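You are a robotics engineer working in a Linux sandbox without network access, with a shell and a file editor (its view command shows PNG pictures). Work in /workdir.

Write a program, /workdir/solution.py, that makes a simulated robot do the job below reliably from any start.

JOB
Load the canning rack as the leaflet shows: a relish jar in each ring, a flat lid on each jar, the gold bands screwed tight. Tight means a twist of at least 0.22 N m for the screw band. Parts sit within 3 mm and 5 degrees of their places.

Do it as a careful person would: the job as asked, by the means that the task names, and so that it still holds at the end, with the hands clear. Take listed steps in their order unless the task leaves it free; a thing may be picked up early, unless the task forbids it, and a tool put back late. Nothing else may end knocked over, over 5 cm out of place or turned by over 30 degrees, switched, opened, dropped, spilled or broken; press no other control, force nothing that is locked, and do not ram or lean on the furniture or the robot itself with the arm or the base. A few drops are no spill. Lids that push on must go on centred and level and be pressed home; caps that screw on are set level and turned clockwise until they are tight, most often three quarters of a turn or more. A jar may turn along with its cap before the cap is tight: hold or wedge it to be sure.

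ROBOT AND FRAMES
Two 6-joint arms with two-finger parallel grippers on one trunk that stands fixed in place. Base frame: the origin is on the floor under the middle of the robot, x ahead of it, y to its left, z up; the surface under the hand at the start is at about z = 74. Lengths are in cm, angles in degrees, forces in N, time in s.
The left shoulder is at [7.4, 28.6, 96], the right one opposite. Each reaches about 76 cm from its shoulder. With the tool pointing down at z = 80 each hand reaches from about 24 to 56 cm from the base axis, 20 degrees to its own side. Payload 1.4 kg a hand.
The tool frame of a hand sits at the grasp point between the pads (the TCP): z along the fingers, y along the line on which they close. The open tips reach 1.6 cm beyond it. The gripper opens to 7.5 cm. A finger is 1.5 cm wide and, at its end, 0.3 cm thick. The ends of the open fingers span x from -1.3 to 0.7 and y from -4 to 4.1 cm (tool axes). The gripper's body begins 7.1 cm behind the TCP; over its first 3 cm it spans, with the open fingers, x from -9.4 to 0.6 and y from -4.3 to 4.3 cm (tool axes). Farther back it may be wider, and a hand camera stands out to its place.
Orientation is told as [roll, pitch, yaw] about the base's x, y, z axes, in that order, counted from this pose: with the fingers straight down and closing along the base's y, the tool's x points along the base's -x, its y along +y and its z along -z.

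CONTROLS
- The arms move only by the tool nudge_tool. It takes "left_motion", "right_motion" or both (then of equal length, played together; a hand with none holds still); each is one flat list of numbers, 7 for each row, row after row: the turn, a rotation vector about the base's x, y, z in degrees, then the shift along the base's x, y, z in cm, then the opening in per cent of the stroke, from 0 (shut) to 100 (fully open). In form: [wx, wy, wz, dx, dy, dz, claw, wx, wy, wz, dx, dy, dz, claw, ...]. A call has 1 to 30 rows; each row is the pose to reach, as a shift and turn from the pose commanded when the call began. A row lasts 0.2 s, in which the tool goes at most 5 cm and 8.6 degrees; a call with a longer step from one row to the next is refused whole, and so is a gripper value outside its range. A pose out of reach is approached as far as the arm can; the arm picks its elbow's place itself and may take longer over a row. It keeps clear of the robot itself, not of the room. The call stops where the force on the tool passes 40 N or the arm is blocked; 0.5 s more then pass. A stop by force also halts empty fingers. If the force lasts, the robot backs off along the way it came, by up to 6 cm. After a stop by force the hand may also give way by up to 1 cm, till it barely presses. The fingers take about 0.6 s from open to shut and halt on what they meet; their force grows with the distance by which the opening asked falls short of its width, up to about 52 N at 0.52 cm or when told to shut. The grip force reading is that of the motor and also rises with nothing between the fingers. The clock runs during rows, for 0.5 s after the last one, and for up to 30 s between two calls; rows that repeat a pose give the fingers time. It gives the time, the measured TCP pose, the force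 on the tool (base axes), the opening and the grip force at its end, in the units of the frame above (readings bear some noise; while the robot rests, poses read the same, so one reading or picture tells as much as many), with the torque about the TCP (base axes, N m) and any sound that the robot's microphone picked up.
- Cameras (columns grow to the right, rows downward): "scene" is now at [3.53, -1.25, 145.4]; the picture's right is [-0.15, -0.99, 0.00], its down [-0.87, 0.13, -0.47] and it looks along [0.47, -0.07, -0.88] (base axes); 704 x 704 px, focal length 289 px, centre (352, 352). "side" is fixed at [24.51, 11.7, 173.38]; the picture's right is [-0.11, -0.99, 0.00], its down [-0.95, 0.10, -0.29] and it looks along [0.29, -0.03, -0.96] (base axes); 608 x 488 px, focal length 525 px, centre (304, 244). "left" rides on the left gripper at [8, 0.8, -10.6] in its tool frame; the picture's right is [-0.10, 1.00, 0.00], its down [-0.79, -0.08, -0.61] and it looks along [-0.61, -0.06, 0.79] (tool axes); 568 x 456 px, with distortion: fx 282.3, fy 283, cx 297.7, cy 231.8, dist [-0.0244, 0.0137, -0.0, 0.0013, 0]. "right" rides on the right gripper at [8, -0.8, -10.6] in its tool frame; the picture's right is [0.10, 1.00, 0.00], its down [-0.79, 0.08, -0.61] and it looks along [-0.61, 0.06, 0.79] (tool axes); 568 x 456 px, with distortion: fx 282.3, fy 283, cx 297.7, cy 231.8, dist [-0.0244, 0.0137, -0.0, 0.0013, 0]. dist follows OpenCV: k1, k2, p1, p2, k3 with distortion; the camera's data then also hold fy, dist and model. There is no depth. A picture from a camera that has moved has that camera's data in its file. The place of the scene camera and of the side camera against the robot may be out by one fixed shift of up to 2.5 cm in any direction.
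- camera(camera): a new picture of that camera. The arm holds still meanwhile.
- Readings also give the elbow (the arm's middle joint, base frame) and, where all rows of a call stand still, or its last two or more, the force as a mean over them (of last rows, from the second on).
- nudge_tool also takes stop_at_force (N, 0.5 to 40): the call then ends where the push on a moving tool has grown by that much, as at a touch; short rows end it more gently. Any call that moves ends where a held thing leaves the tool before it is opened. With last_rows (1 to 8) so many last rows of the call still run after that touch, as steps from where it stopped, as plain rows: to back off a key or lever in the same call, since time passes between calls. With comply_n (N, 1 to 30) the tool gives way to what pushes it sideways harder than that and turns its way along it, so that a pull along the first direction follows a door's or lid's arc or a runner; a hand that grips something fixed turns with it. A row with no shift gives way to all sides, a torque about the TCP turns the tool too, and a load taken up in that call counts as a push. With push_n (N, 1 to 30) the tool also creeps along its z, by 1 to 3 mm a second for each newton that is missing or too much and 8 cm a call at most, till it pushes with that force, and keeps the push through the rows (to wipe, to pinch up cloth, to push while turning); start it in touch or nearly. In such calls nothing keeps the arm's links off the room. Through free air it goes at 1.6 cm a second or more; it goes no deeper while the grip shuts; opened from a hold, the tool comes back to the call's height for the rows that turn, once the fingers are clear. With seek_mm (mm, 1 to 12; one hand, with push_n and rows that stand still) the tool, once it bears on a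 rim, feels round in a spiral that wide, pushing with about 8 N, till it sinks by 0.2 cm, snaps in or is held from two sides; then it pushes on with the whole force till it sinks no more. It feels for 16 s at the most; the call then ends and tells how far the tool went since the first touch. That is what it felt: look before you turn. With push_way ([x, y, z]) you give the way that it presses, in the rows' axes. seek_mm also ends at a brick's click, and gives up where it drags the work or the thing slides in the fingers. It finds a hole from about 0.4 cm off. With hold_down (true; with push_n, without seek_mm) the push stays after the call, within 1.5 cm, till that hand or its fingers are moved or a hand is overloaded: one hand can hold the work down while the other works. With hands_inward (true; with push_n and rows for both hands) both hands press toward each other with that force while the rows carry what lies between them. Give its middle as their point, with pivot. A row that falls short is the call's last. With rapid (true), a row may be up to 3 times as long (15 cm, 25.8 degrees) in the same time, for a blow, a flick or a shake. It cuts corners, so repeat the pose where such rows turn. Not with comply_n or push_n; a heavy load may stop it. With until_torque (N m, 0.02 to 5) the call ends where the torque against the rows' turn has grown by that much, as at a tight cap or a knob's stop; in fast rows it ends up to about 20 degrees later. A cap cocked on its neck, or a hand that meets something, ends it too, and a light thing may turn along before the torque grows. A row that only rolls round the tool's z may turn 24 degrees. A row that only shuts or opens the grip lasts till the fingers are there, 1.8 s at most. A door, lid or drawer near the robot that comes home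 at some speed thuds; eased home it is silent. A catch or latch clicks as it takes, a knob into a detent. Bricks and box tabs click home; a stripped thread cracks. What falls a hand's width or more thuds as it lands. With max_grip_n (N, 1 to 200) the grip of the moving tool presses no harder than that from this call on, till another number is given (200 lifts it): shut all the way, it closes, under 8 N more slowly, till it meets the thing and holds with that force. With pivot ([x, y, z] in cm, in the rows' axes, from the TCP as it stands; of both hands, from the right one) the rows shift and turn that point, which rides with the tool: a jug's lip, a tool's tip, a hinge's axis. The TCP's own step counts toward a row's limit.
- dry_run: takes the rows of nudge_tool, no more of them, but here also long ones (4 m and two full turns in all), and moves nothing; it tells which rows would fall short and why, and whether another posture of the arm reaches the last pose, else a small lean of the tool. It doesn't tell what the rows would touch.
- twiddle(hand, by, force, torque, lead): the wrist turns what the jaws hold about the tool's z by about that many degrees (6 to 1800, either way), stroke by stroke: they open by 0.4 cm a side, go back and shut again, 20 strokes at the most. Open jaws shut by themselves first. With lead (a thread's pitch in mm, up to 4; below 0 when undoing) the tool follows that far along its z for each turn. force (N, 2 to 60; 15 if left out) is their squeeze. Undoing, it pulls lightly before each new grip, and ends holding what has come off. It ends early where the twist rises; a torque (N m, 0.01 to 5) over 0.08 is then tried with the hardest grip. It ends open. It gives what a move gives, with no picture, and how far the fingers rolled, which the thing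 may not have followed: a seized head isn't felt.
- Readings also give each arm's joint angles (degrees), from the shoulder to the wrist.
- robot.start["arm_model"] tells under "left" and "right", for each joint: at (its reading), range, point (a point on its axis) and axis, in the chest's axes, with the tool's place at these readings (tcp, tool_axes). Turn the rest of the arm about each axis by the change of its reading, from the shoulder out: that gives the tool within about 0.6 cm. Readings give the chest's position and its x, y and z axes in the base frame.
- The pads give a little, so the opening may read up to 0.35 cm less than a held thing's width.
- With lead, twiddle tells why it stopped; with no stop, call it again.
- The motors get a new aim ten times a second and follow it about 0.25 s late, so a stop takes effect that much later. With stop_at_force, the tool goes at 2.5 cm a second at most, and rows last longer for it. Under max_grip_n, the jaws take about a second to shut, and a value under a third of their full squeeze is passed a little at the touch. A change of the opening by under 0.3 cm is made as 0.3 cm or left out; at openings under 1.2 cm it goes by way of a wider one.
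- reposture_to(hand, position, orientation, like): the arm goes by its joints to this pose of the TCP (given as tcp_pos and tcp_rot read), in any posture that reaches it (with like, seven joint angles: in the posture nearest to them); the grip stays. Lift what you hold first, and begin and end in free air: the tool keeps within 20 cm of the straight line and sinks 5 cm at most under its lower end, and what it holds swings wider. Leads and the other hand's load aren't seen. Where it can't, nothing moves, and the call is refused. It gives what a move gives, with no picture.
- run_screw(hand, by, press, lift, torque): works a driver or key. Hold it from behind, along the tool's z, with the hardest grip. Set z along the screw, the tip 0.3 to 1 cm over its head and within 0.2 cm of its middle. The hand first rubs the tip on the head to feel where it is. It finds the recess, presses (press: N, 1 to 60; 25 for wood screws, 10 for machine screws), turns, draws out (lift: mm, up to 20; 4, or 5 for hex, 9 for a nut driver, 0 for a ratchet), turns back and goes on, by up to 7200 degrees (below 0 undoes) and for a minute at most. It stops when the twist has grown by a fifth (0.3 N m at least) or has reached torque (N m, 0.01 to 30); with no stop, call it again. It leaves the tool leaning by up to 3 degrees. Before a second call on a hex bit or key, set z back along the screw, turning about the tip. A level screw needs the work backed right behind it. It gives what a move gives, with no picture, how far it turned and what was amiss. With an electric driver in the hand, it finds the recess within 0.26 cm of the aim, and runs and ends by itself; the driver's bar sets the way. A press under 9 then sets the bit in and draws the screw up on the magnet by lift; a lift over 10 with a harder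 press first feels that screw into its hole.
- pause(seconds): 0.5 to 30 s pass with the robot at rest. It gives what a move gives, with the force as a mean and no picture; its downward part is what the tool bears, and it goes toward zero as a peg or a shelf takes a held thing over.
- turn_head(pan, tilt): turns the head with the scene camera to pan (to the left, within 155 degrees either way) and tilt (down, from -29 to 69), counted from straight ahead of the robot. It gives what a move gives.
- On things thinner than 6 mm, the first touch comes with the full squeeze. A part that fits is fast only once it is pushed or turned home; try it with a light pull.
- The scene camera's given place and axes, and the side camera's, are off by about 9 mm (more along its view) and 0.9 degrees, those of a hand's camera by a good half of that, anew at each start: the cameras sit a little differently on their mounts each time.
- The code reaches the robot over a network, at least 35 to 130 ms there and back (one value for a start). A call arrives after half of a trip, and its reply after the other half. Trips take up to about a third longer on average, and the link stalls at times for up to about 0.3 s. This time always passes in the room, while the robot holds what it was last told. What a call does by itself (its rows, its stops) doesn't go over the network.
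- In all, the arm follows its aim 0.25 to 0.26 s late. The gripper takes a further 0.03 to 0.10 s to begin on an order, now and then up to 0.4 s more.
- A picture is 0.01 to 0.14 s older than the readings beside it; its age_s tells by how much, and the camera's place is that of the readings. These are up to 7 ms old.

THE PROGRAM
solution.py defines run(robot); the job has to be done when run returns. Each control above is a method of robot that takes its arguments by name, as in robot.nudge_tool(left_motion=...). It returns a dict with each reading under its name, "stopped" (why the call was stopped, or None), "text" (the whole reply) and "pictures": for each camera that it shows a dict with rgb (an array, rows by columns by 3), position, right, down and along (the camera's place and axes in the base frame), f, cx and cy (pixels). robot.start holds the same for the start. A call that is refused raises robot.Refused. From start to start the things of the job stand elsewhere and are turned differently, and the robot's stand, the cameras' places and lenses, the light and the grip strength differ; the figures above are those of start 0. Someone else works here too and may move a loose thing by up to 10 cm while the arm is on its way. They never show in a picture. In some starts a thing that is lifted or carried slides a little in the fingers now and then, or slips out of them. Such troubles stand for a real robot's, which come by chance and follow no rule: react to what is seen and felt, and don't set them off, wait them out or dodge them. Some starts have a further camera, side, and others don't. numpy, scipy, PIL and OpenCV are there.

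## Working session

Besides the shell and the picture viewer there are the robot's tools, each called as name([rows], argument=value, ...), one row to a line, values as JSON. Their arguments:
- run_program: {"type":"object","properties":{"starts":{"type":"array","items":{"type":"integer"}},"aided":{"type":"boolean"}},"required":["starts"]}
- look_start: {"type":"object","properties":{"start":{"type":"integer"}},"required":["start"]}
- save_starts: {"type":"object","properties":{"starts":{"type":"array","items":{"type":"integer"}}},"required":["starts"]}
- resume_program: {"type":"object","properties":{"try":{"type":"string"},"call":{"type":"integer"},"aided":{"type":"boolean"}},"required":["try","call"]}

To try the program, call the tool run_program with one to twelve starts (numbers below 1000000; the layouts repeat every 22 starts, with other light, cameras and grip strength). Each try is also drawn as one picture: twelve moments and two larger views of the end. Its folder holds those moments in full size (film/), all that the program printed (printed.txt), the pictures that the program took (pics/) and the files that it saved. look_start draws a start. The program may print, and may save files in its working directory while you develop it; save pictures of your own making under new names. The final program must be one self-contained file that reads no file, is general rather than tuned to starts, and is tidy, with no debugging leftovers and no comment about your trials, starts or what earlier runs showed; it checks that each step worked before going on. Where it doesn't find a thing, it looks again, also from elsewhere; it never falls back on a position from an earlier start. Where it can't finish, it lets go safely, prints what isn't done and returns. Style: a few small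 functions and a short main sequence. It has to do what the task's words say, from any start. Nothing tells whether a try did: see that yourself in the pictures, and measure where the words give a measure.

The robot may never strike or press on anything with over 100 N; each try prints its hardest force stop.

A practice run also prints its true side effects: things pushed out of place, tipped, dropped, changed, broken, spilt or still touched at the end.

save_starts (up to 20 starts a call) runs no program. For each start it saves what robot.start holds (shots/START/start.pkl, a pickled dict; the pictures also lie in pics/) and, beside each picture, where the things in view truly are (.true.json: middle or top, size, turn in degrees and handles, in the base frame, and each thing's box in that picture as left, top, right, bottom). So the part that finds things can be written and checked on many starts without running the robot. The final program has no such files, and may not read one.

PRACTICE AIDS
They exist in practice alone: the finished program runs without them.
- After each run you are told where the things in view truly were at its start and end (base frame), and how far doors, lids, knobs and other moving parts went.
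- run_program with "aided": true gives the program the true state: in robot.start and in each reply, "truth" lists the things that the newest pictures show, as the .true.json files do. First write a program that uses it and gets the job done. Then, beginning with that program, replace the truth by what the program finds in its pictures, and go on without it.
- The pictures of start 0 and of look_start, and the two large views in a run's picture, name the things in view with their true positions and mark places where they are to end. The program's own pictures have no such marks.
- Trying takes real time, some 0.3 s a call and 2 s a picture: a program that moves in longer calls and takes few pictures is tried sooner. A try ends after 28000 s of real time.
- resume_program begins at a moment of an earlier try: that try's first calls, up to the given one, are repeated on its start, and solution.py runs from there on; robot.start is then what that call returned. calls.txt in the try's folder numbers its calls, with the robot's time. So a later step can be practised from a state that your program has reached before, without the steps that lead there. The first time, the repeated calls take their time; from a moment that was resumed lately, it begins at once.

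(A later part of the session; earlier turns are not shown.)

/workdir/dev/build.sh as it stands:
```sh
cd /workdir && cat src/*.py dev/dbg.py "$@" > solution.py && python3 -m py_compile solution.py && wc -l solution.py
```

run_program(starts=[44,45,46,47,48,49,50,51,53,55], aided=true)

```text
start 44: the program crashed; ended at 49 s after 26 calls; force stops 0; side effects: none; picture: runs/029_start44/film.png
truly, at the start (base frame, cm): canning rack middle [57.5, 0.4, 76.6], turned -138.0 degrees; relish jar middle [54.5, 22.4, 77.9], turned 130.0 degrees; flat lid middle [29.4, -5.8, 76.4], turned -131.0 degrees; relish jar middle [65.8, 25.9, 77.9], turned 83.0 degrees; flat lid middle [23.8, -12.3, 76.4], turned -131.0 degrees; relish jar middle [38.2, 7.5, 77.9], turned -98.0 degrees; flat lid middle [35.7, -11.3, 76.4], turned -131.0 degrees; relish jar middle [76.9, 13.0, 77.9], turned -154.0 degrees; flat lid middle [30.1, -17.8, 76.4], turned -131.0 degrees; screw band middle [48.0, -18.1, 74.7], turned 134.0 degrees; screw band middle [33.1, -27.4, 74.7], turned -138.0 degrees; screw band middle [55.4, -31.4, 74.7], turned -160.0 degrees; screw band middle [41.8, -33.6, 74.7], turned 142.0 degrees; peg board middle [29.7, -11.8, 75.1], turned -131.0 degrees; white pizza box lid flap middle [21.6, -31.4, 74.1], turned to 0.0 degrees (shut 90.0, open 0.0); white pizza box lid middle [14.1, -38.9, 74.1], turned to 0.0 degrees (shut 90.0, open 0.0)
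truly, at the end (base frame, cm): canning rack middle [57.5, 0.4, 76.6], turned -138.0 degrees; relish jar middle [54.5, 22.4, 77.9], turned 130.0 degrees; flat lid middle [29.4, -5.8, 76.4], turned -131.0 degrees; relish jar middle [65.8, 25.9, 77.9], turned 83.0 degrees; flat lid middle [23.8, -12.3, 76.4], turned -131.0 degrees; relish jar middle [38.2, 7.5, 77.9], turned -98.0 degrees; flat lid middle [35.7, -11.3, 76.4], turned -131.0 degrees; relish jar middle [76.9, 13.0, 77.9], turned -154.0 degrees; flat lid middle [30.1, -17.8, 76.4], turned -131.0 degrees; screw band middle [48.0, -18.1, 74.7], turned 134.0 degrees; screw band middle [33.1, -27.4, 74.7], turned -138.0 degrees; screw band middle [55.4, -31.4, 74.7], turned -160.0 degrees; screw band middle [41.8, -33.6, 74.7], turned 142.0 degrees; white pizza box lid flap middle [21.6, -31.4, 74.1], turned to 0.0 degrees (shut 90.0, open 0.0); white pizza box lid middle [14.1, -38.9, 74.1], turned to 0.0 degrees (shut 90.0, open 0.0); white pizza box right lid wing middle [21.4, -45.8, 74.1], turned to 0.0 degrees (shut 90.0, open 0.0)
truly, parts that move: white pizza box lid flap turns from 90 (shut) to 0 (open) degrees: 0 at the start, 0 to 0 on the way, 0 at the end; white pizza box lid turns from 90 (shut) to 0 (open) degrees: 0 at the start, 0 to 0 on the way, 0 at the end; white pizza box right lid wing turns from 90 (shut) to 0 (open) degrees: 0 at the start, 0 to 0 on the way, 0 at the end
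Traceback (most recent call last):
  File "solution.py", line 1497, in run
    finally: log('real',round(time.time()-t0));dump()
             ~~~^^^^^^^^^^^^^^^^^^^^^^^^^^^^^^
  File "solution.py", line 1392, in log
    def log(*a): print(f'{CLOCK[1]}',*a,file=_f,flush=True)
                 ~~~~~^^^^^^^^^^^^^^^^^^^^^^^^^^^^^^^^^^^^^
TypeError: _back() got an unexpected keyword argument 'file'

start 45: the program crashed; ended at 47 s after 26 calls; force stops 0; side effects: none; picture: runs/029_start45/film.png
truly, at the start (base frame, cm): canning rack middle [39.0, 12.0, 76.6], turned -88.0 degrees; relish jar middle [42.4, 43.0, 77.9], turned 113.0 degrees; flat lid middle [25.9, -9.6, 76.4], turned -101.0 degrees; relish jar middle [54.8, 44.2, 77.9], turned -173.0 degrees; flat lid middle [24.3, -18.0, 76.4], turned -101.0 degrees; relish jar middle [32.6, 30.0, 77.9], turned 137.0 degrees; flat lid middle [34.1, -11.1, 76.4], turned -101.0 degrees; relish jar middle [53.8, 31.5, 77.9], turned 34.0 degrees; flat lid middle [32.5, -19.6, 76.4], turned -101.0 degrees; screw band middle [43.0, -9.0, 74.7], turned -90.0 degrees; screw band middle [46.6, -17.2, 74.7], turned -85.0 degrees; screw band middle [54.9, -6.7, 74.7], turned 86.0 degrees; screw band middle [63.6, -14.1, 74.7], turned 141.0 degrees; white pizza box left lid wing middle [27.4, -42.2, 74.1], turned to 0.0 degrees (shut 90.0, open 0.0); white pizza box lid middle [37.5, -42.5, 74.1], turned to 0.0 degrees (shut 90.0, open 0.0); white pizza box left back ear middle [26.5, -53.6, 74.1], turned to 0.0 degrees (shut 90.0, open 0.0)
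truly, at the end (base frame, cm): canning rack middle [39.0, 12.0, 76.6], turned -88.0 degrees; relish jar middle [42.4, 43.0, 77.9], turned 113.0 degrees; flat lid middle [25.9, -9.6, 76.4], turned -101.0 degrees; relish jar middle [54.8, 44.2, 77.9], turned -173.0 degrees; flat lid middle [24.3, -18.0, 76.4], turned -101.0 degrees; relish jar middle [32.6, 30.0, 77.9], turned 137.0 degrees; flat lid middle [34.1, -11.1, 76.4], turned -101.0 degrees; relish jar middle [53.8, 31.5, 77.9], turned 34.0 degrees; flat lid middle [32.5, -19.6, 76.4], turned -101.0 degrees; screw band middle [43.0, -9.0, 74.7], turned -90.0 degrees; screw band middle [46.6, -17.2, 74.7], turned -85.0 degrees; screw band middle [54.9, -6.7, 74.7], turned 86.0 degrees; screw band middle [63.6, -14.1, 74.7], turned 141.0 degrees; white pizza box left lid wing middle [27.4, -42.2, 74.1], turned to 0.0 degrees (shut 90.0, open 0.0); white pizza box lid flap middle [37.5, -31.9, 74.1], turned to 0.0 degrees (shut 90.0, open 0.0); white pizza box lid middle [37.5, -42.5, 74.1], turned to 0.0 degrees (shut 90.0, open 0.0)
truly, parts that move: white pizza box left lid wing turns from 90 (shut) to 0 (open) degrees: 0 at the start, 0 to 0 on the way, 0 at the end; white pizza box lid turns from 90 (shut) to 0 (open) degrees: 0 at the start, 0 to 0 on the way, 0 at the end; white pizza box left back ear turns from 90 (shut) to 0 (open) degrees: 0 at the start, 0 to 0 on the way, 0 at the end; white pizza box lid flap turns from 90 (shut) to 0 (open) degrees: 0 at the start, 0 to 0 on the way, 0 at the end
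Traceback (most recent call last):
  File "solution.py", line 1497, in run
    finally: log('real',round(time.time()-t0));dump()
             ~~~^^^^^^^^^^^^^^^^^^^^^^^^^^^^^^
  File "solution.py", line 1392, in log
    def log(*a): print(f'{CLOCK[1]}',*a,file=_f,flush=True)
                 ~~~~~^^^^^^^^^^^^^^^^^^^^^^^^^^^^^^^^^^^^^
TypeError: _back() got an unexpected keyword argument 'file'

start 46: the program crashed; ended at 47 s after 26 calls; force stops 0; side effects: none; picture: runs/029_start46/film.png
truly, at the start (base frame, cm): canning rack middle [48.6, 2.9, 76.6], turned -89.0 degrees; relish jar middle [29.3, 2.9, 77.9], turned -147.0 degrees; flat lid middle [29.7, -14.9, 76.4], turned -93.0 degrees; relish jar middle [43.6, 22.4, 77.9], turned -66.0 degrees; flat lid middle [29.3, -23.5, 76.4], turned -93.0 degrees; relish jar middle [45.0, 36.5, 77.9], turned -60.0 degrees; flat lid middle [38.1, -15.4, 76.4], turned -93.0 degrees; relish jar middle [55.1, 20.5, 77.9], turned -117.0 degrees; flat lid middle [37.7, -23.9, 76.4], turned -93.0 degrees; screw band middle [48.0, -14.0, 74.7], turned -90.0 degrees; screw band middle [63.1, -30.2, 74.7], turned 47.0 degrees; screw band middle [59.0, -17.6, 74.7], turned 108.0 degrees; screw band middle [48.1, -23.6, 74.7], turned -50.0 degrees; peg board middle [33.7, -19.4, 75.1], turned -93.0 degrees; white pizza box lid flap middle [42.5, -36.9, 74.1], turned to 0.0 degrees (shut 90.0, open 0.0); white pizza box left lid wing middle [32.4, -47.2, 74.1], turned to 0.0 degrees (shut 90.0, open 0.0)
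truly, at the end (base frame, cm): canning rack middle [48.6, 2.9, 76.6], turned -89.0 degrees; relish jar middle [29.3, 2.9, 77.9], turned -147.0 degrees; flat lid middle [29.7, -14.9, 76.4], turned -93.0 degrees; relish jar middle [43.6, 22.4, 77.9], turned -66.0 degrees; flat lid middle [29.3, -23.5, 76.4], turned -93.0 degrees; relish jar middle [45.0, 36.5, 77.9], turned -60.0 degrees; flat lid middle [38.1, -15.4, 76.4], turned -93.0 degrees; relish jar middle [55.1, 20.5, 77.9], turned -117.0 degrees; flat lid middle [37.7, -23.9, 76.4], turned -93.0 degrees; screw band middle [48.0, -14.0, 74.7], turned -90.0 degrees; screw band middle [63.1, -30.2, 74.7], turned 47.0 degrees; screw band middle [59.0, -17.6, 74.7], turned 108.0 degrees; screw band middle [48.1, -23.6, 74.7], turned -50.0 degrees; white pizza box left lid wing middle [32.4, -47.2, 74.1], turned to 0.0 degrees (shut 90.0, open 0.0); peg board middle [33.7, -19.4, 75.1], turned -93.0 degrees; white pizza box lid flap middle [42.5, -36.9, 74.1], turned to 0.0 degrees (shut 90.0, open 0.0)
truly, parts that move: white pizza box lid flap turns from 90 (shut) to 0 (open) degrees: 0 at the start, 0 to 0 on the way, 0 at the end; white pizza box left lid wing turns from 90 (shut) to 0 (open) degrees: 0 at the start, 0 to 0 on the way, 0 at the end
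Traceback (most recent call last):
  File "solution.py", line 1497, in run
    finally: log('real',round(time.time()-t0));dump()
             ~~~^^^^^^^^^^^^^^^^^^^^^^^^^^^^^^
  File "solution.py", line 1392, in log
    def log(*a): print(f'{CLOCK[1]}',*a,file=_f,flush=True)
                 ~~~~~^^^^^^^^^^^^^^^^^^^^^^^^^^^^^^^^^^^^^
TypeError: _back() got an unexpected keyword argument 'file'

start 47: the program crashed; ended at 35 s after 20 calls; force stops 0; side effects: none; picture: runs/029_start47/film.png
truly, at the start (base frame, cm): canning rack middle [32.4, 41.0, 76.6], turned -90.0 degrees; relish jar middle [29.5, 59.5, 77.9], turned 49.0 degrees; flat lid middle [19.7, 22.0, 76.4], turned -92.0 degrees; relish jar middle [50.5, 56.9, 77.9], turned 121.0 degrees; flat lid middle [19.4, 13.4, 76.4], turned -92.0 degrees; relish jar middle [21.5, 41.7, 77.8], turned -102.0 degrees; flat lid middle [28.1, 21.7, 76.4], turned -92.0 degrees; relish jar middle [53.2, 70.2, 77.9], turned -21.0 degrees; flat lid middle [27.8, 13.1, 76.4], turned -92.0 degrees; screw band middle [38.6, 21.1, 74.7], turned 173.0 degrees; screw band middle [39.1, 10.4, 74.7], turned 54.0 degrees; screw band middle [49.8, 36.0, 74.7], turned -140.0 degrees; screw band middle [49.5, 8.1, 74.7], turned -143.0 degrees; white pizza box lid flap middle [32.5, -1.9, 74.1], turned to 0.0 degrees (shut 90.0, open 0.0); peg board middle [23.7, 17.5, 75.1], turned -92.0 degrees; white pizza box left lid wing middle [22.4, -12.2, 74.1], turned to 0.0 degrees (shut 90.0, open 0.0)
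truly, at the end (base frame, cm): canning rack middle [32.4, 41.0, 76.6], turned -90.0 degrees; relish jar middle [29.5, 59.5, 77.9], turned 49.0 degrees; flat lid middle [19.7, 22.0, 76.4], turned -92.0 degrees; relish jar middle [50.5, 56.9, 77.9], turned 121.0 degrees; flat lid middle [19.4, 13.4, 76.4], turned -92.0 degrees; relish jar middle [21.5, 41.7, 77.8], turned -102.0 degrees; flat lid middle [28.1, 21.7, 76.4], turned -92.0 degrees; relish jar middle [53.2, 70.2, 77.9], turned -21.0 degrees; flat lid middle [27.8, 13.1, 76.4], turned -92.0 degrees; screw band middle [38.6, 21.1, 74.7], turned 173.0 degrees; screw band middle [39.1, 10.4, 74.7], turned 54.0 degrees; screw band middle [49.8, 36.0, 74.7], turned -140.0 degrees; screw band middle [49.5, 8.1, 74.7], turned -143.0 degrees; peg board middle [23.7, 17.5, 75.1], turned -92.0 degrees; white pizza box lid flap middle [32.5, -1.9, 74.1], turned to 0.0 degrees (shut 90.0, open 0.0); white pizza box left lid wing middle [22.4, -12.2, 74.1], turned to 0.0 degrees (shut 90.0, open 0.0)
truly, parts that move: white pizza box lid flap turns from 90 (shut) to 0 (open) degrees: 0 at the start, 0 to 0 on the way, 0 at the end; white pizza box left lid wing turns from 90 (shut) to 0 (open) degrees: 0 at the start, 0 to 0 on the way, 0 at the end; white pizza box left side turns from 90 (shut) to 0 (open) degrees: 0 at the start, 0 to 0 on the way, 0 at the end; white pizza box left back ear turns from 90 (shut) to 0 (open) degrees: 0 at the start, 0 to 0 on the way, 0 at the end
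Traceback (most recent call last):
  File "solution.py", line 1497, in run
    finally: log('real',round(time.time()-t0));dump()
             ~~~^^^^^^^^^^^^^^^^^^^^^^^^^^^^^^
  File "solution.py", line 1392, in log
    def log(*a): print(f'{CLOCK[1]}',*a,file=_f,flush=True)
                 ~~~~~^^^^^^^^^^^^^^^^^^^^^^^^^^^^^^^^^^^^^
TypeError: _back() got an unexpected keyword argument 'file'

start 48: the program crashed; ended at 48 s after 26 calls; force stops 0; side effects: none; picture: runs/029_start48/film.png
truly, at the start (base frame, cm): canning rack middle [37.7, 10.4, 76.6], turned -90.0 degrees; relish jar middle [32.1, 40.4, 77.9], turned -46.0 degrees; flat lid middle [22.9, -9.5, 76.4], turned -90.0 degrees; relish jar middle [35.7, 31.0, 77.9], turned -83.0 degrees; flat lid middle [22.9, -18.1, 76.4], turned -90.0 degrees; relish jar middle [50.3, 32.8, 77.9], turned -65.0 degrees; flat lid middle [31.3, -9.5, 76.4], turned -90.0 degrees; relish jar middle [56.2, 19.6, 77.9], turned 17.0 degrees; flat lid middle [31.3, -18.1, 76.4], turned -90.0 degrees; screw band middle [41.7, -7.8, 74.7], turned -89.0 degrees; screw band middle [55.2, 3.5, 74.7], turned -53.0 degrees; screw band middle [52.4, -6.4, 74.7], turned -158.0 degrees; screw band middle [65.8, -22.9, 74.7], turned -11.0 degrees; peg board middle [27.1, -13.8, 75.1], turned -90.0 degrees; white pizza box lid flap middle [37.5, -31.9, 74.1], turned to 0.0 degrees (shut 90.0, open 0.0); white pizza box left lid wing middle [27.4, -42.2, 74.1], turned to 0.0 degrees (shut 90.0, open 0.0)
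truly, at the end (base frame, cm): canning rack middle [37.7, 10.4, 76.6], turned -90.0 degrees; relish jar middle [32.1, 40.4, 77.9], turned -46.0 degrees; flat lid middle [22.9, -9.5, 76.4], turned -90.0 degrees; relish jar middle [35.7, 31.0, 77.9], turned -83.0 degrees; flat lid middle [22.9, -18.1, 76.4], turned -90.0 degrees; relish jar middle [50.3, 32.8, 77.9], turned -65.0 degrees; flat lid middle [31.3, -9.5, 76.4], turned -90.0 degrees; relish jar middle [56.2, 19.6, 77.9], turned 17.0 degrees; flat lid middle [31.3, -18.1, 76.4], turned -90.0 degrees; screw band middle [41.7, -7.8, 74.7], turned -89.0 degrees; screw band middle [55.2, 3.5, 74.7], turned -53.0 degrees; screw band middle [52.4, -6.4, 74.7], turned -158.0 degrees; screw band middle [65.8, -22.9, 74.7], turned -11.0 degrees; white pizza box left lid wing middle [27.4, -42.2, 74.1], turned to 0.0 degrees (shut 90.0, open 0.0); white pizza box lid flap middle [37.5, -31.9, 74.1], turned to 0.0 degrees (shut 90.0, open 0.0); white pizza box lid middle [37.5, -42.5, 74.1], turned to 0.0 degrees (shut 90.0, open 0.0)
truly, parts that move: white pizza box lid flap turns from 90 (shut) to 0 (open) degrees: 0 at the start, 0 to 0 on the way, 0 at the end; white pizza box left lid wing turns from 90 (shut) to 0 (open) degrees: 0 at the start, 0 to 0 on the way, 0 at the end; white pizza box lid turns from 90 (shut) to 0 (open) degrees: 0 at the start, 0 to 0 on the way, 0 at the end
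Traceback (most recent call last):
  File "solution.py", line 1497, in run
    finally: log('real',round(time.time()-t0));dump()
             ~~~^^^^^^^^^^^^^^^^^^^^^^^^^^^^^^
  File "solution.py", line 1392, in log
    def log(*a): print(f'{CLOCK[1]}',*a,file=_f,flush=True)
                 ~~~~~^^^^^^^^^^^^^^^^^^^^^^^^^^^^^^^^^^^^^
TypeError: _back() got an unexpected keyword argument 'file'

start 49: the program crashed; ended at 49 s after 26 calls; force stops 0; side effects: none; picture: runs/029_start49/film.png
truly, at the start (base frame, cm): canning rack middle [55.1, -1.9, 76.6], turned -142.0 degrees; relish jar middle [44.0, 12.4, 77.9], turned -40.0 degrees; flat lid middle [26.8, -7.0, 76.4], turned -137.0 degrees; relish jar middle [66.1, 16.7, 77.9], turned -57.0 degrees; flat lid middle [20.5, -12.9, 76.4], turned -137.0 degrees; relish jar middle [67.7, 29.3, 77.9], turned 27.0 degrees; flat lid middle [32.5, -13.2, 76.4], turned -137.0 degrees; relish jar middle [76.0, 12.0, 77.9], turned 73.0 degrees; flat lid middle [26.2, -19.0, 76.4], turned -137.0 degrees; screw band middle [38.5, -42.3, 74.7], turned 130.0 degrees; screw band middle [34.3, 2.9, 74.7], turned 80.0 degrees; screw band middle [59.1, -36.2, 74.7], turned 106.0 degrees; screw band middle [47.9, -25.3, 74.7], turned 113.0 degrees; peg board middle [26.5, -13.0, 75.1], turned -137.0 degrees; white pizza box lid flap middle [21.6, -31.4, 74.1], turned to 0.0 degrees (shut 90.0, open 0.0); white pizza box right lid wing middle [21.4, -45.8, 74.1], turned to 0.0 degrees (shut 90.0, open 0.0)
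truly, at the end (base frame, cm): canning rack middle [55.1, -1.9, 76.6], turned -142.0 degrees; relish jar middle [44.0, 12.4, 77.9], turned -40.0 degrees; flat lid middle [26.8, -7.0, 76.4], turned -137.0 degrees; relish jar middle [66.1, 16.7, 77.9], turned -57.0 degrees; flat lid middle [20.5, -12.9, 76.4], turned -137.0 degrees; relish jar middle [67.7, 29.3, 77.9], turned 27.0 degrees; flat lid middle [32.5, -13.2, 76.4], turned -137.0 degrees; relish jar middle [76.0, 12.0, 77.9], turned 73.0 degrees; flat lid middle [26.2, -19.0, 76.4], turned -137.0 degrees; screw band middle [38.5, -42.3, 74.7], turned 130.0 degrees; screw band middle [34.3, 2.9, 74.7], turned 80.0 degrees; screw band middle [59.1, -36.2, 74.7], turned 106.0 degrees; screw band middle [47.9, -25.3, 74.7], turned 113.0 degrees; white pizza box lid flap middle [21.6, -31.4, 74.1], turned to 0.0 degrees (shut 90.0, open 0.0); white pizza box lid middle [14.1, -38.9, 74.1], turned to 0.0 degrees (shut 90.0, open 0.0); white pizza box right lid wing middle [21.4, -45.8, 74.1], turned to 0.0 degrees (shut 90.0, open 0.0)
truly, parts that move: white pizza box lid flap turns from 90 (shut) to 0 (open) degrees: 0 at the start, 0 to 0 on the way, 0 at the end; white pizza box right lid wing turns from 90 (shut) to 0 (open) degrees: 0 at the start, 0 to 0 on the way, 0 at the end; white pizza box lid turns from 90 (shut) to 0 (open) degrees: 0 at the start, 0 to 0 on the way, 0 at the end
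Traceback (most recent call last):
  File "solution.py", line 1497, in run
    finally: log('real',round(time.time()-t0));dump()
             ~~~^^^^^^^^^^^^^^^^^^^^^^^^^^^^^^
  File "solution.py", line 1392, in log
    def log(*a): print(f'{CLOCK[1]}',*a,file=_f,flush=True)
                 ~~~~~^^^^^^^^^^^^^^^^^^^^^^^^^^^^^^^^^^^^^
TypeError: _back() got an unexpected keyword argument 'file'

start 50: the program crashed; ended at 48 s after 26 calls; force stops 0; side effects: none; picture: runs/029_start50/film.png
truly, at the start (base frame, cm): canning rack middle [47.6, -1.7, 76.6], turned -121.0 degrees; relish jar middle [60.5, 25.1, 77.9], turned -138.0 degrees; flat lid middle [24.7, -10.3, 76.4], turned -137.0 degrees; relish jar middle [69.2, -7.7, 77.9], turned 34.0 degrees; flat lid middle [18.5, -16.2, 76.4], turned -137.0 degrees; relish jar middle [61.2, 13.2, 77.9], turned -50.0 degrees; flat lid middle [30.5, -16.4, 76.4], turned -137.0 degrees; relish jar middle [75.1, 9.0, 77.9], turned 69.0 degrees; flat lid middle [24.2, -22.3, 76.4], turned -137.0 degrees; screw band middle [42.7, -25.7, 74.7], turned -125.0 degrees; screw band middle [28.2, -31.2, 74.7], turned -142.0 degrees; screw band middle [61.3, -15.7, 74.7], turned -48.0 degrees; screw band middle [43.4, -45.6, 74.7], turned -112.0 degrees; peg board middle [24.5, -16.3, 75.1], turned -137.0 degrees; white pizza box lid flap middle [18.1, -35.0, 74.1], turned to 0.0 degrees (shut 90.0, open 0.0); white pizza box lid middle [10.6, -42.5, 74.1], turned to 0.0 degrees (shut 90.0, open 0.0)
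truly, at the end (base frame, cm): canning rack middle [47.6, -1.7, 76.6], turned -121.0 degrees; relish jar middle [60.5, 25.1, 77.9], turned -138.0 degrees; flat lid middle [24.7, -10.3, 76.4], turned -137.0 degrees; relish jar middle [69.2, -7.7, 77.9], turned 34.0 degrees; flat lid middle [18.5, -16.2, 76.4], turned -137.0 degrees; relish jar middle [61.2, 13.2, 77.9], turned -50.0 degrees; flat lid middle [30.5, -16.4, 76.4], turned -137.0 degrees; relish jar middle [75.1, 9.0, 77.9], turned 69.0 degrees; flat lid middle [24.2, -22.3, 76.4], turned -137.0 degrees; screw band middle [42.7, -25.7, 74.7], turned -125.0 degrees; screw band middle [28.2, -31.2, 74.7], turned -142.0 degrees; screw band middle [61.3, -15.7, 74.7], turned -48.0 degrees; screw band middle [43.4, -45.6, 74.7], turned -112.0 degrees; white pizza box lid flap middle [18.1, -35.0, 74.1], turned to 0.0 degrees (shut 90.0, open 0.0); peg board middle [24.5, -16.3, 75.1], turned -137.0 degrees; white pizza box lid middle [10.6, -42.5, 74.1], turned to 0.0 degrees (shut 90.0, open 0.0)
truly, parts that move: white pizza box lid flap turns from 90 (shut) to 0 (open) degrees: 0 at the start, 0 to 0 on the way, 0 at the end; white pizza box lid turns from 90 (shut) to 0 (open) degrees: 0 at the start, 0 to 0 on the way, 0 at the end; white pizza box right lid wing turns from 90 (shut) to 0 (open) degrees: 0 at the start, 0 to 0 on the way, 0 at the end
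Traceback (most recent call last):
  File "solution.py", line 1497, in run
    finally: log('real',round(time.time()-t0));dump()
             ~~~^^^^^^^^^^^^^^^^^^^^^^^^^^^^^^
  File "solution.py", line 1392, in log
    def log(*a): print(f'{CLOCK[1]}',*a,file=_f,flush=True)
                 ~~~~~^^^^^^^^^^^^^^^^^^^^^^^^^^^^^^^^^^^^^
TypeError: _back() got an unexpected keyword argument 'file'

start 51: the program crashed; ended at 50 s after 26 calls; force stops 0; side effects: none; picture: runs/029_start51/film.png
truly, at the start (base frame, cm): canning rack middle [38.5, 35.0, 76.6], turned -90.0 degrees; relish jar middle [29.0, 68.9, 77.9], turned 149.0 degrees; flat lid middle [25.0, 16.4, 76.4], turned -98.0 degrees; relish jar middle [50.0, 54.5, 77.9], turned 26.0 degrees; flat lid middle [23.9, 7.9, 76.4], turned -98.0 degrees; relish jar middle [47.7, 66.3, 77.9], turned -29.0 degrees; flat lid middle [33.4, 15.3, 76.4], turned -98.0 degrees; relish jar middle [22.0, 44.0, 77.9], turned 96.0 degrees; flat lid middle [32.2, 6.7, 76.4], turned -98.0 degrees; screw band middle [54.7, 32.9, 74.7], turned 20.0 degrees; screw band middle [45.1, 2.1, 74.7], turned -110.0 degrees; screw band middle [58.9, 1.8, 74.7], turned -75.0 degrees; screw band middle [43.2, 12.9, 74.7], turned 70.0 degrees; peg board middle [28.6, 11.6, 75.1], turned -98.0 degrees; white pizza box lid flap middle [37.5, -6.9, 74.1], turned to 0.0 degrees (shut 90.0, open 0.0); white pizza box left lid wing middle [27.4, -17.2, 74.1], turned to 0.0 degrees (shut 90.0, open 0.0)
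truly, at the end (base frame, cm): canning rack middle [38.5, 35.0, 76.6], turned -90.0 degrees; relish jar middle [29.0, 68.9, 77.9], turned 149.0 degrees; flat lid middle [25.0, 16.4, 76.4], turned -98.0 degrees; relish jar middle [50.0, 54.5, 77.9], turned 26.0 degrees; flat lid middle [23.9, 7.9, 76.4], turned -98.0 degrees; relish jar middle [47.7, 66.3, 77.9], turned -29.0 degrees; flat lid middle [33.4, 15.3, 76.4], turned -98.0 degrees; relish jar middle [22.0, 44.0, 77.9], turned 96.0 degrees; flat lid middle [32.2, 6.7, 76.4], turned -98.0 degrees; screw band middle [54.7, 32.9, 74.7], turned 20.0 degrees; screw band middle [45.1, 2.1, 74.7], turned -110.0 degrees; screw band middle [58.9, 1.8, 74.7], turned -75.0 degrees; screw band middle [43.2, 12.9, 74.7], turned 70.0 degrees; white pizza box left back ear middle [26.5, -28.6, 74.1], turned to 0.0 degrees (shut 90.0, open 0.0); white pizza box left side middle [26.4, -40.2, 74.1], turned to 0.0 degrees (shut 90.0, open 0.0); white pizza box back wall middle [37.5, -28.6, 74.1], turned to -0.0 degrees (shut 90.0, open 0.0)
truly, parts that move: white pizza box lid flap turns from 90 (shut) to 0 (open) degrees: 0 at the start, 0 to 0 on the way, 0 at the end; white pizza box left lid wing turns from 90 (shut) to 0 (open) degrees: 0 at the start, 0 to 0 on the way, 0 at the end; white pizza box left back ear turns from 90 (shut) to 0 (open) degrees: 0 at the start, 0 to 0 on the way, 0 at the end; white pizza box left side turns from 90 (shut) to 0 (open) degrees: 0 at the start, 0 to 0 on the way, 0 at the end; white pizza box back wall turns from 90 (shut) to 0 (open) degrees: -0 at the start, -0 to -0 on the way, -0 at the end
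Traceback (most recent call last):
  File "solution.py", line 1497, in run
    finally: log('real',round(time.time()-t0));dump()
             ~~~^^^^^^^^^^^^^^^^^^^^^^^^^^^^^^
  File "solution.py", line 1392, in log
    def log(*a): print(f'{CLOCK[1]}',*a,file=_f,flush=True)
                 ~~~~~^^^^^^^^^^^^^^^^^^^^^^^^^^^^^^^^^^^^^
TypeError: _back() got an unexpected keyword argument 'file'

start 53: the program crashed; ended at 47 s after 26 calls; force stops 0; side effects: none; picture: runs/029_start53/film.png
truly, at the start (base frame, cm): canning rack middle [43.0, 3.7, 76.6], turned -87.0 degrees; relish jar middle [31.5, 33.2, 77.9], turned -153.0 degrees; flat lid middle [31.1, -15.6, 76.4], turned -98.0 degrees; relish jar middle [42.3, 37.7, 77.9], turned 1.0 degrees; flat lid middle [29.9, -24.1, 76.4], turned -98.0 degrees; relish jar middle [57.2, 25.8, 77.9], turned 135.0 degrees; flat lid middle [39.4, -16.8, 76.4], turned -98.0 degrees; relish jar middle [53.1, 36.0, 77.9], turned 77.0 degrees; flat lid middle [38.2, -25.4, 76.4], turned -98.0 degrees; screw band middle [59.7, 8.6, 74.7], turned 84.0 degrees; screw band middle [54.9, -18.5, 74.7], turned -98.0 degrees; screw band middle [63.7, -19.5, 74.7], turned 65.0 degrees; screw band middle [66.6, -30.7, 74.7], turned -153.0 degrees; white pizza box left lid wing middle [32.4, -47.2, 74.1], turned to 0.0 degrees (shut 90.0, open 0.0); white pizza box left back ear middle [31.5, -58.6, 74.1], turned to 0.0 degrees (shut 90.0, open 0.0); white pizza box lid middle [42.5, -47.5, 74.1], turned to 0.0 degrees (shut 90.0, open 0.0)
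truly, at the end (base frame, cm): canning rack middle [43.0, 3.7, 76.6], turned -87.0 degrees; relish jar middle [31.5, 33.2, 77.9], turned -153.0 degrees; flat lid middle [31.1, -15.6, 76.4], turned -98.0 degrees; relish jar middle [42.3, 37.7, 77.9], turned 1.0 degrees; flat lid middle [29.9, -24.1, 76.4], turned -98.0 degrees; relish jar middle [57.2, 25.8, 77.9], turned 135.0 degrees; flat lid middle [39.4, -16.8, 76.4], turned -98.0 degrees; relish jar middle [53.1, 36.0, 77.9], turned 77.0 degrees; flat lid middle [38.2, -25.4, 76.4], turned -98.0 degrees; screw band middle [59.7, 8.6, 74.7], turned 84.0 degrees; screw band middle [54.9, -18.5, 74.7], turned -98.0 degrees; screw band middle [63.7, -19.5, 74.7], turned 65.0 degrees; screw band middle [66.6, -30.7, 74.7], turned -153.0 degrees; peg board middle [34.6, -20.5, 75.1], turned -98.0 degrees; white pizza box left lid wing middle [32.4, -47.2, 74.1], turned to 0.0 degrees (shut 90.0, open 0.0); white pizza box lid flap middle [42.5, -36.9, 74.1], turned to 0.0 degrees (shut 90.0, open 0.0)
truly, parts that move: white pizza box left lid wing turns from 90 (shut) to 0 (open) degrees: 0 at the start, 0 to 0 on the way, 0 at the end; white pizza box left back ear turns from 90 (shut) to 0 (open) degrees: 0 at the start, 0 to 0 on the way, 0 at the end; white pizza box lid turns from 90 (shut) to 0 (open) degrees: 0 at the start, 0 to 0 on the way, 0 at the end; white pizza box lid flap turns from 90 (shut) to 0 (open) degrees: 0 at the start, 0 to 0 on the way, 0 at the end
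Traceback (most recent call last):
  File "solution.py", line 1497, in run
    finally: log('real',round(time.time()-t0));dump()
             ~~~^^^^^^^^^^^^^^^^^^^^^^^^^^^^^^
  File "solution.py", line 1392, in log
    def log(*a): print(f'{CLOCK[1]}',*a,file=_f,flush=True)
                 ~~~~~^^^^^^^^^^^^^^^^^^^^^^^^^^^^^^^^^^^^^
TypeError: _back() got an unexpected keyword argument 'file'

start 55: the program crashed; ended at 49 s after 26 calls; force stops 0; side effects: none; picture: runs/029_start55/film.png
truly, at the start (base frame, cm): canning rack middle [50.5, -0.2, 76.6], turned -129.0 degrees; relish jar middle [58.3, 22.0, 77.9], turned -29.0 degrees; flat lid middle [25.3, -9.7, 76.4], turned -130.0 degrees; relish jar middle [66.5, 30.1, 77.9], turned -27.0 degrees; flat lid middle [19.8, -16.3, 76.4], turned -130.0 degrees; relish jar middle [73.5, 4.1, 77.9], turned 15.0 degrees; flat lid middle [31.8, -15.1, 76.4], turned -130.0 degrees; relish jar middle [69.0, 17.7, 77.9], turned 118.0 degrees; flat lid middle [26.3, -21.7, 76.4], turned -130.0 degrees; screw band middle [47.3, -25.9, 74.7], turned -48.0 degrees; screw band middle [40.4, -20.7, 74.7], turned -119.0 degrees; screw band middle [52.0, -40.6, 74.7], turned 105.0 degrees; screw band middle [36.0, -38.7, 74.7], turned -5.0 degrees; peg board middle [25.8, -15.7, 75.1], turned -130.0 degrees; white pizza box lid flap middle [21.6, -31.4, 74.1], turned to 0.0 degrees (shut 90.0, open 0.0); white pizza box lid middle [14.1, -38.9, 74.1], turned to 0.0 degrees (shut 90.0, open 0.0)
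truly, at the end (base frame, cm): canning rack middle [50.5, -0.2, 76.6], turned -129.0 degrees; relish jar middle [58.3, 22.0, 77.9], turned -29.0 degrees; flat lid middle [25.3, -9.7, 76.4], turned -130.0 degrees; relish jar middle [66.5, 30.1, 77.9], turned -27.0 degrees; flat lid middle [19.8, -16.3, 76.4], turned -130.0 degrees; relish jar middle [73.5, 4.1, 77.9], turned 15.0 degrees; flat lid middle [31.8, -15.1, 76.4], turned -130.0 degrees; relish jar middle [69.0, 17.7, 77.9], turned 118.0 degrees; flat lid middle [26.3, -21.7, 76.4], turned -130.0 degrees; screw band middle [47.3, -25.9, 74.7], turned -48.0 degrees; screw band middle [40.4, -20.7, 74.7], turned -119.0 degrees; screw band middle [52.0, -40.6, 74.7], turned 105.0 degrees; screw band middle [36.0, -38.7, 74.7], turned -5.0 degrees; white pizza box lid flap middle [21.6, -31.4, 74.1], turned to 0.0 degrees (shut 90.0, open 0.0); white pizza box lid middle [14.1, -38.9, 74.1], turned to 0.0 degrees (shut 90.0, open 0.0); white pizza box right lid wing middle [21.4, -45.8, 74.1], turned to 0.0 degrees (shut 90.0, open 0.0)
truly, parts that move: white pizza box lid flap turns from 90 (shut) to 0 (open) degrees: 0 at the start, 0 to 0 on the way, 0 at the end; white pizza box lid turns from 90 (shut) to 0 (open) degrees: 0 at the start, 0 to 0 on the way, 0 at the end; white pizza box right lid wing turns from 90 (shut) to 0 (open) degrees: 0 at the start, 0 to 0 on the way, 0 at the end
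Traceback (most recent call last):
  File "solution.py", line 1497, in run
    finally: log('real',round(time.time()-t0));dump()
             ~~~^^^^^^^^^^^^^^^^^^^^^^^^^^^^^^
  File "solution.py", line 1392, in log
    def log(*a): print(f'{CLOCK[1]}',*a,file=_f,flush=True)
                 ~~~~~^^^^^^^^^^^^^^^^^^^^^^^^^^^^^^^^^^^^^
TypeError: _back() got an unexpected keyword argument 'file'
```

```bash
cd /workdir; sed -i "s/^def log(\*a): print(/def log(*a): _print(/" dev/dbg.py; grep -n "_print" dev/dbg.py | cut -c1-120; sh dev/build.sh; cat runs/029_start47/calls.txt | tail -4; cat runs/029_start47/out.txt | cut -c1-200 | head -30; python3 -c "import pyflakes" ; ls runs/029_start47 runs/029_start47/pics
```

```text
4:np.set_printoptions(precision=2,suppress=True,linewidth=200)
7:def log(*a): _print(f'{CLOCK[1]}',*a,file=_f,flush=True)
8:_print=print
1497 solution.py
17 29.8 s camera
18 33.1 s nudge_tool
19 33.1 s camera
20 34.6 s nudge_tool
Traceback (most recent call last):
  File "solution.py", line 1490, in run
    robot=Spy(robot);_run(robot)
                     ~~~~^^^^^^^
  File "solution.py", line 1382, in run
    bench = bench or prepare(head, arms)
                     ~~~~~~~^^^^^^^^^^^^
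  File "solution.py", line 1428, in g
    r=f(*a,**k)
  File "solution.py", line 1291, in prepare
    centre, yaw = learn_arms(arms, Bench(*head.find_rack()))
                  ~~~~~~~~~~^^^^^^^^^^^^^^^^^^^^^^^^^^^^^^^^
  File "solution.py", line 931, in learn_arms
    own.append(look_down(arm, bench, bench.centre, arm.bearing(bench.centre) + swing * arm.side, pitch, height))
               ~~~~~~~~~^^^^^^^^^^^^^^^^^^^^^^^^^^^^^^^^^^^^^^^^^^^^^^^^^^^^^^^^^^^^^^^^^^^^^^^^^^^^^^^^^^^^^^^
  File "solution.py", line 921, in look_down
    travel(arm, bench, bench.nearest_free(arm, camera - axes @ arm.mount, axes), axes, rest=3)
    ~~~~~~^^^^^^^^^^^^^^^^^^^^^^^^^^^^^^^^^^^^^^^^^^^^^^^^^^^^^^^^^^^^^^^^^^^^^^^^^^^^^^^^^^^^
  File "solution.py", line 701, in travel
    arm.follow([*zip(points, turns), (point, axes)], **{"speed": 10 if arm.load else 18, **options})
    ~~~~~~~~~~^^^^^^^^^^^^^^^^^^^^^^^^^^^^^^^^^^^^^^^^^^^^^^^^^^^^^^^^^^^^^^^^^^^^^^^^^^^^^^^^^^^^^^
  File "solution.py", line 1428, in g
    r=f(*a,**k)
  File "solution.py", line 525, in follow
    self.send(list(zip(rows + outward * np.minimum(inverse(self.side, rows, turns)[1] - 0.25, 0)[:, None], turns)))
    ~~~~~~~~~^^^^^^^^^^^^^^^^^^^^^^^^^^^^^^^^^^^^^^^^^^^^^^^^^^^^^^^^^^^^^^^^^^^^^^^^^^^^^^^^^^^^^^^^^^^^^^^^^^^^^^
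  File "solution.py", line 502, in send
    self.take(self.robot.nudge_tool(**{self.name + "_motion": np.ravel(rows).tolist()}, **options))
              ~~~~~~~~~~~~~~~~~~~~~^^^^^^^^^^^^^^^^^^^^^^^^^^^^^^^^^^^^^^^^^^^^^^^^^^^^^^^^^^^^^^^
  File "solution.py", line 1402, in call
runs/029_start47:
calls.txt
film
film.png
out.txt
pics
printed.txt
solution.py

runs/029_start47/pics:
000_left.json
000_left.png
000_right.json
000_right.png
000_scene.json
000_scene.png
000_side.json
000_side.png
005_scene.json
005_scene.png
007_left.json
007_left.png
010_left.json
010_left.png
012_left.json
012_left.png
015_left.json
015_left.png
017_left.json
017_left.png
021_right.json
021_right.png
024_right.json
024_right.pngTraceback (most recent call last):
  File "<string>", line 1, in <module>
    import pyflakes
ModuleNotFoundError: No module named 'pyflakes'
```

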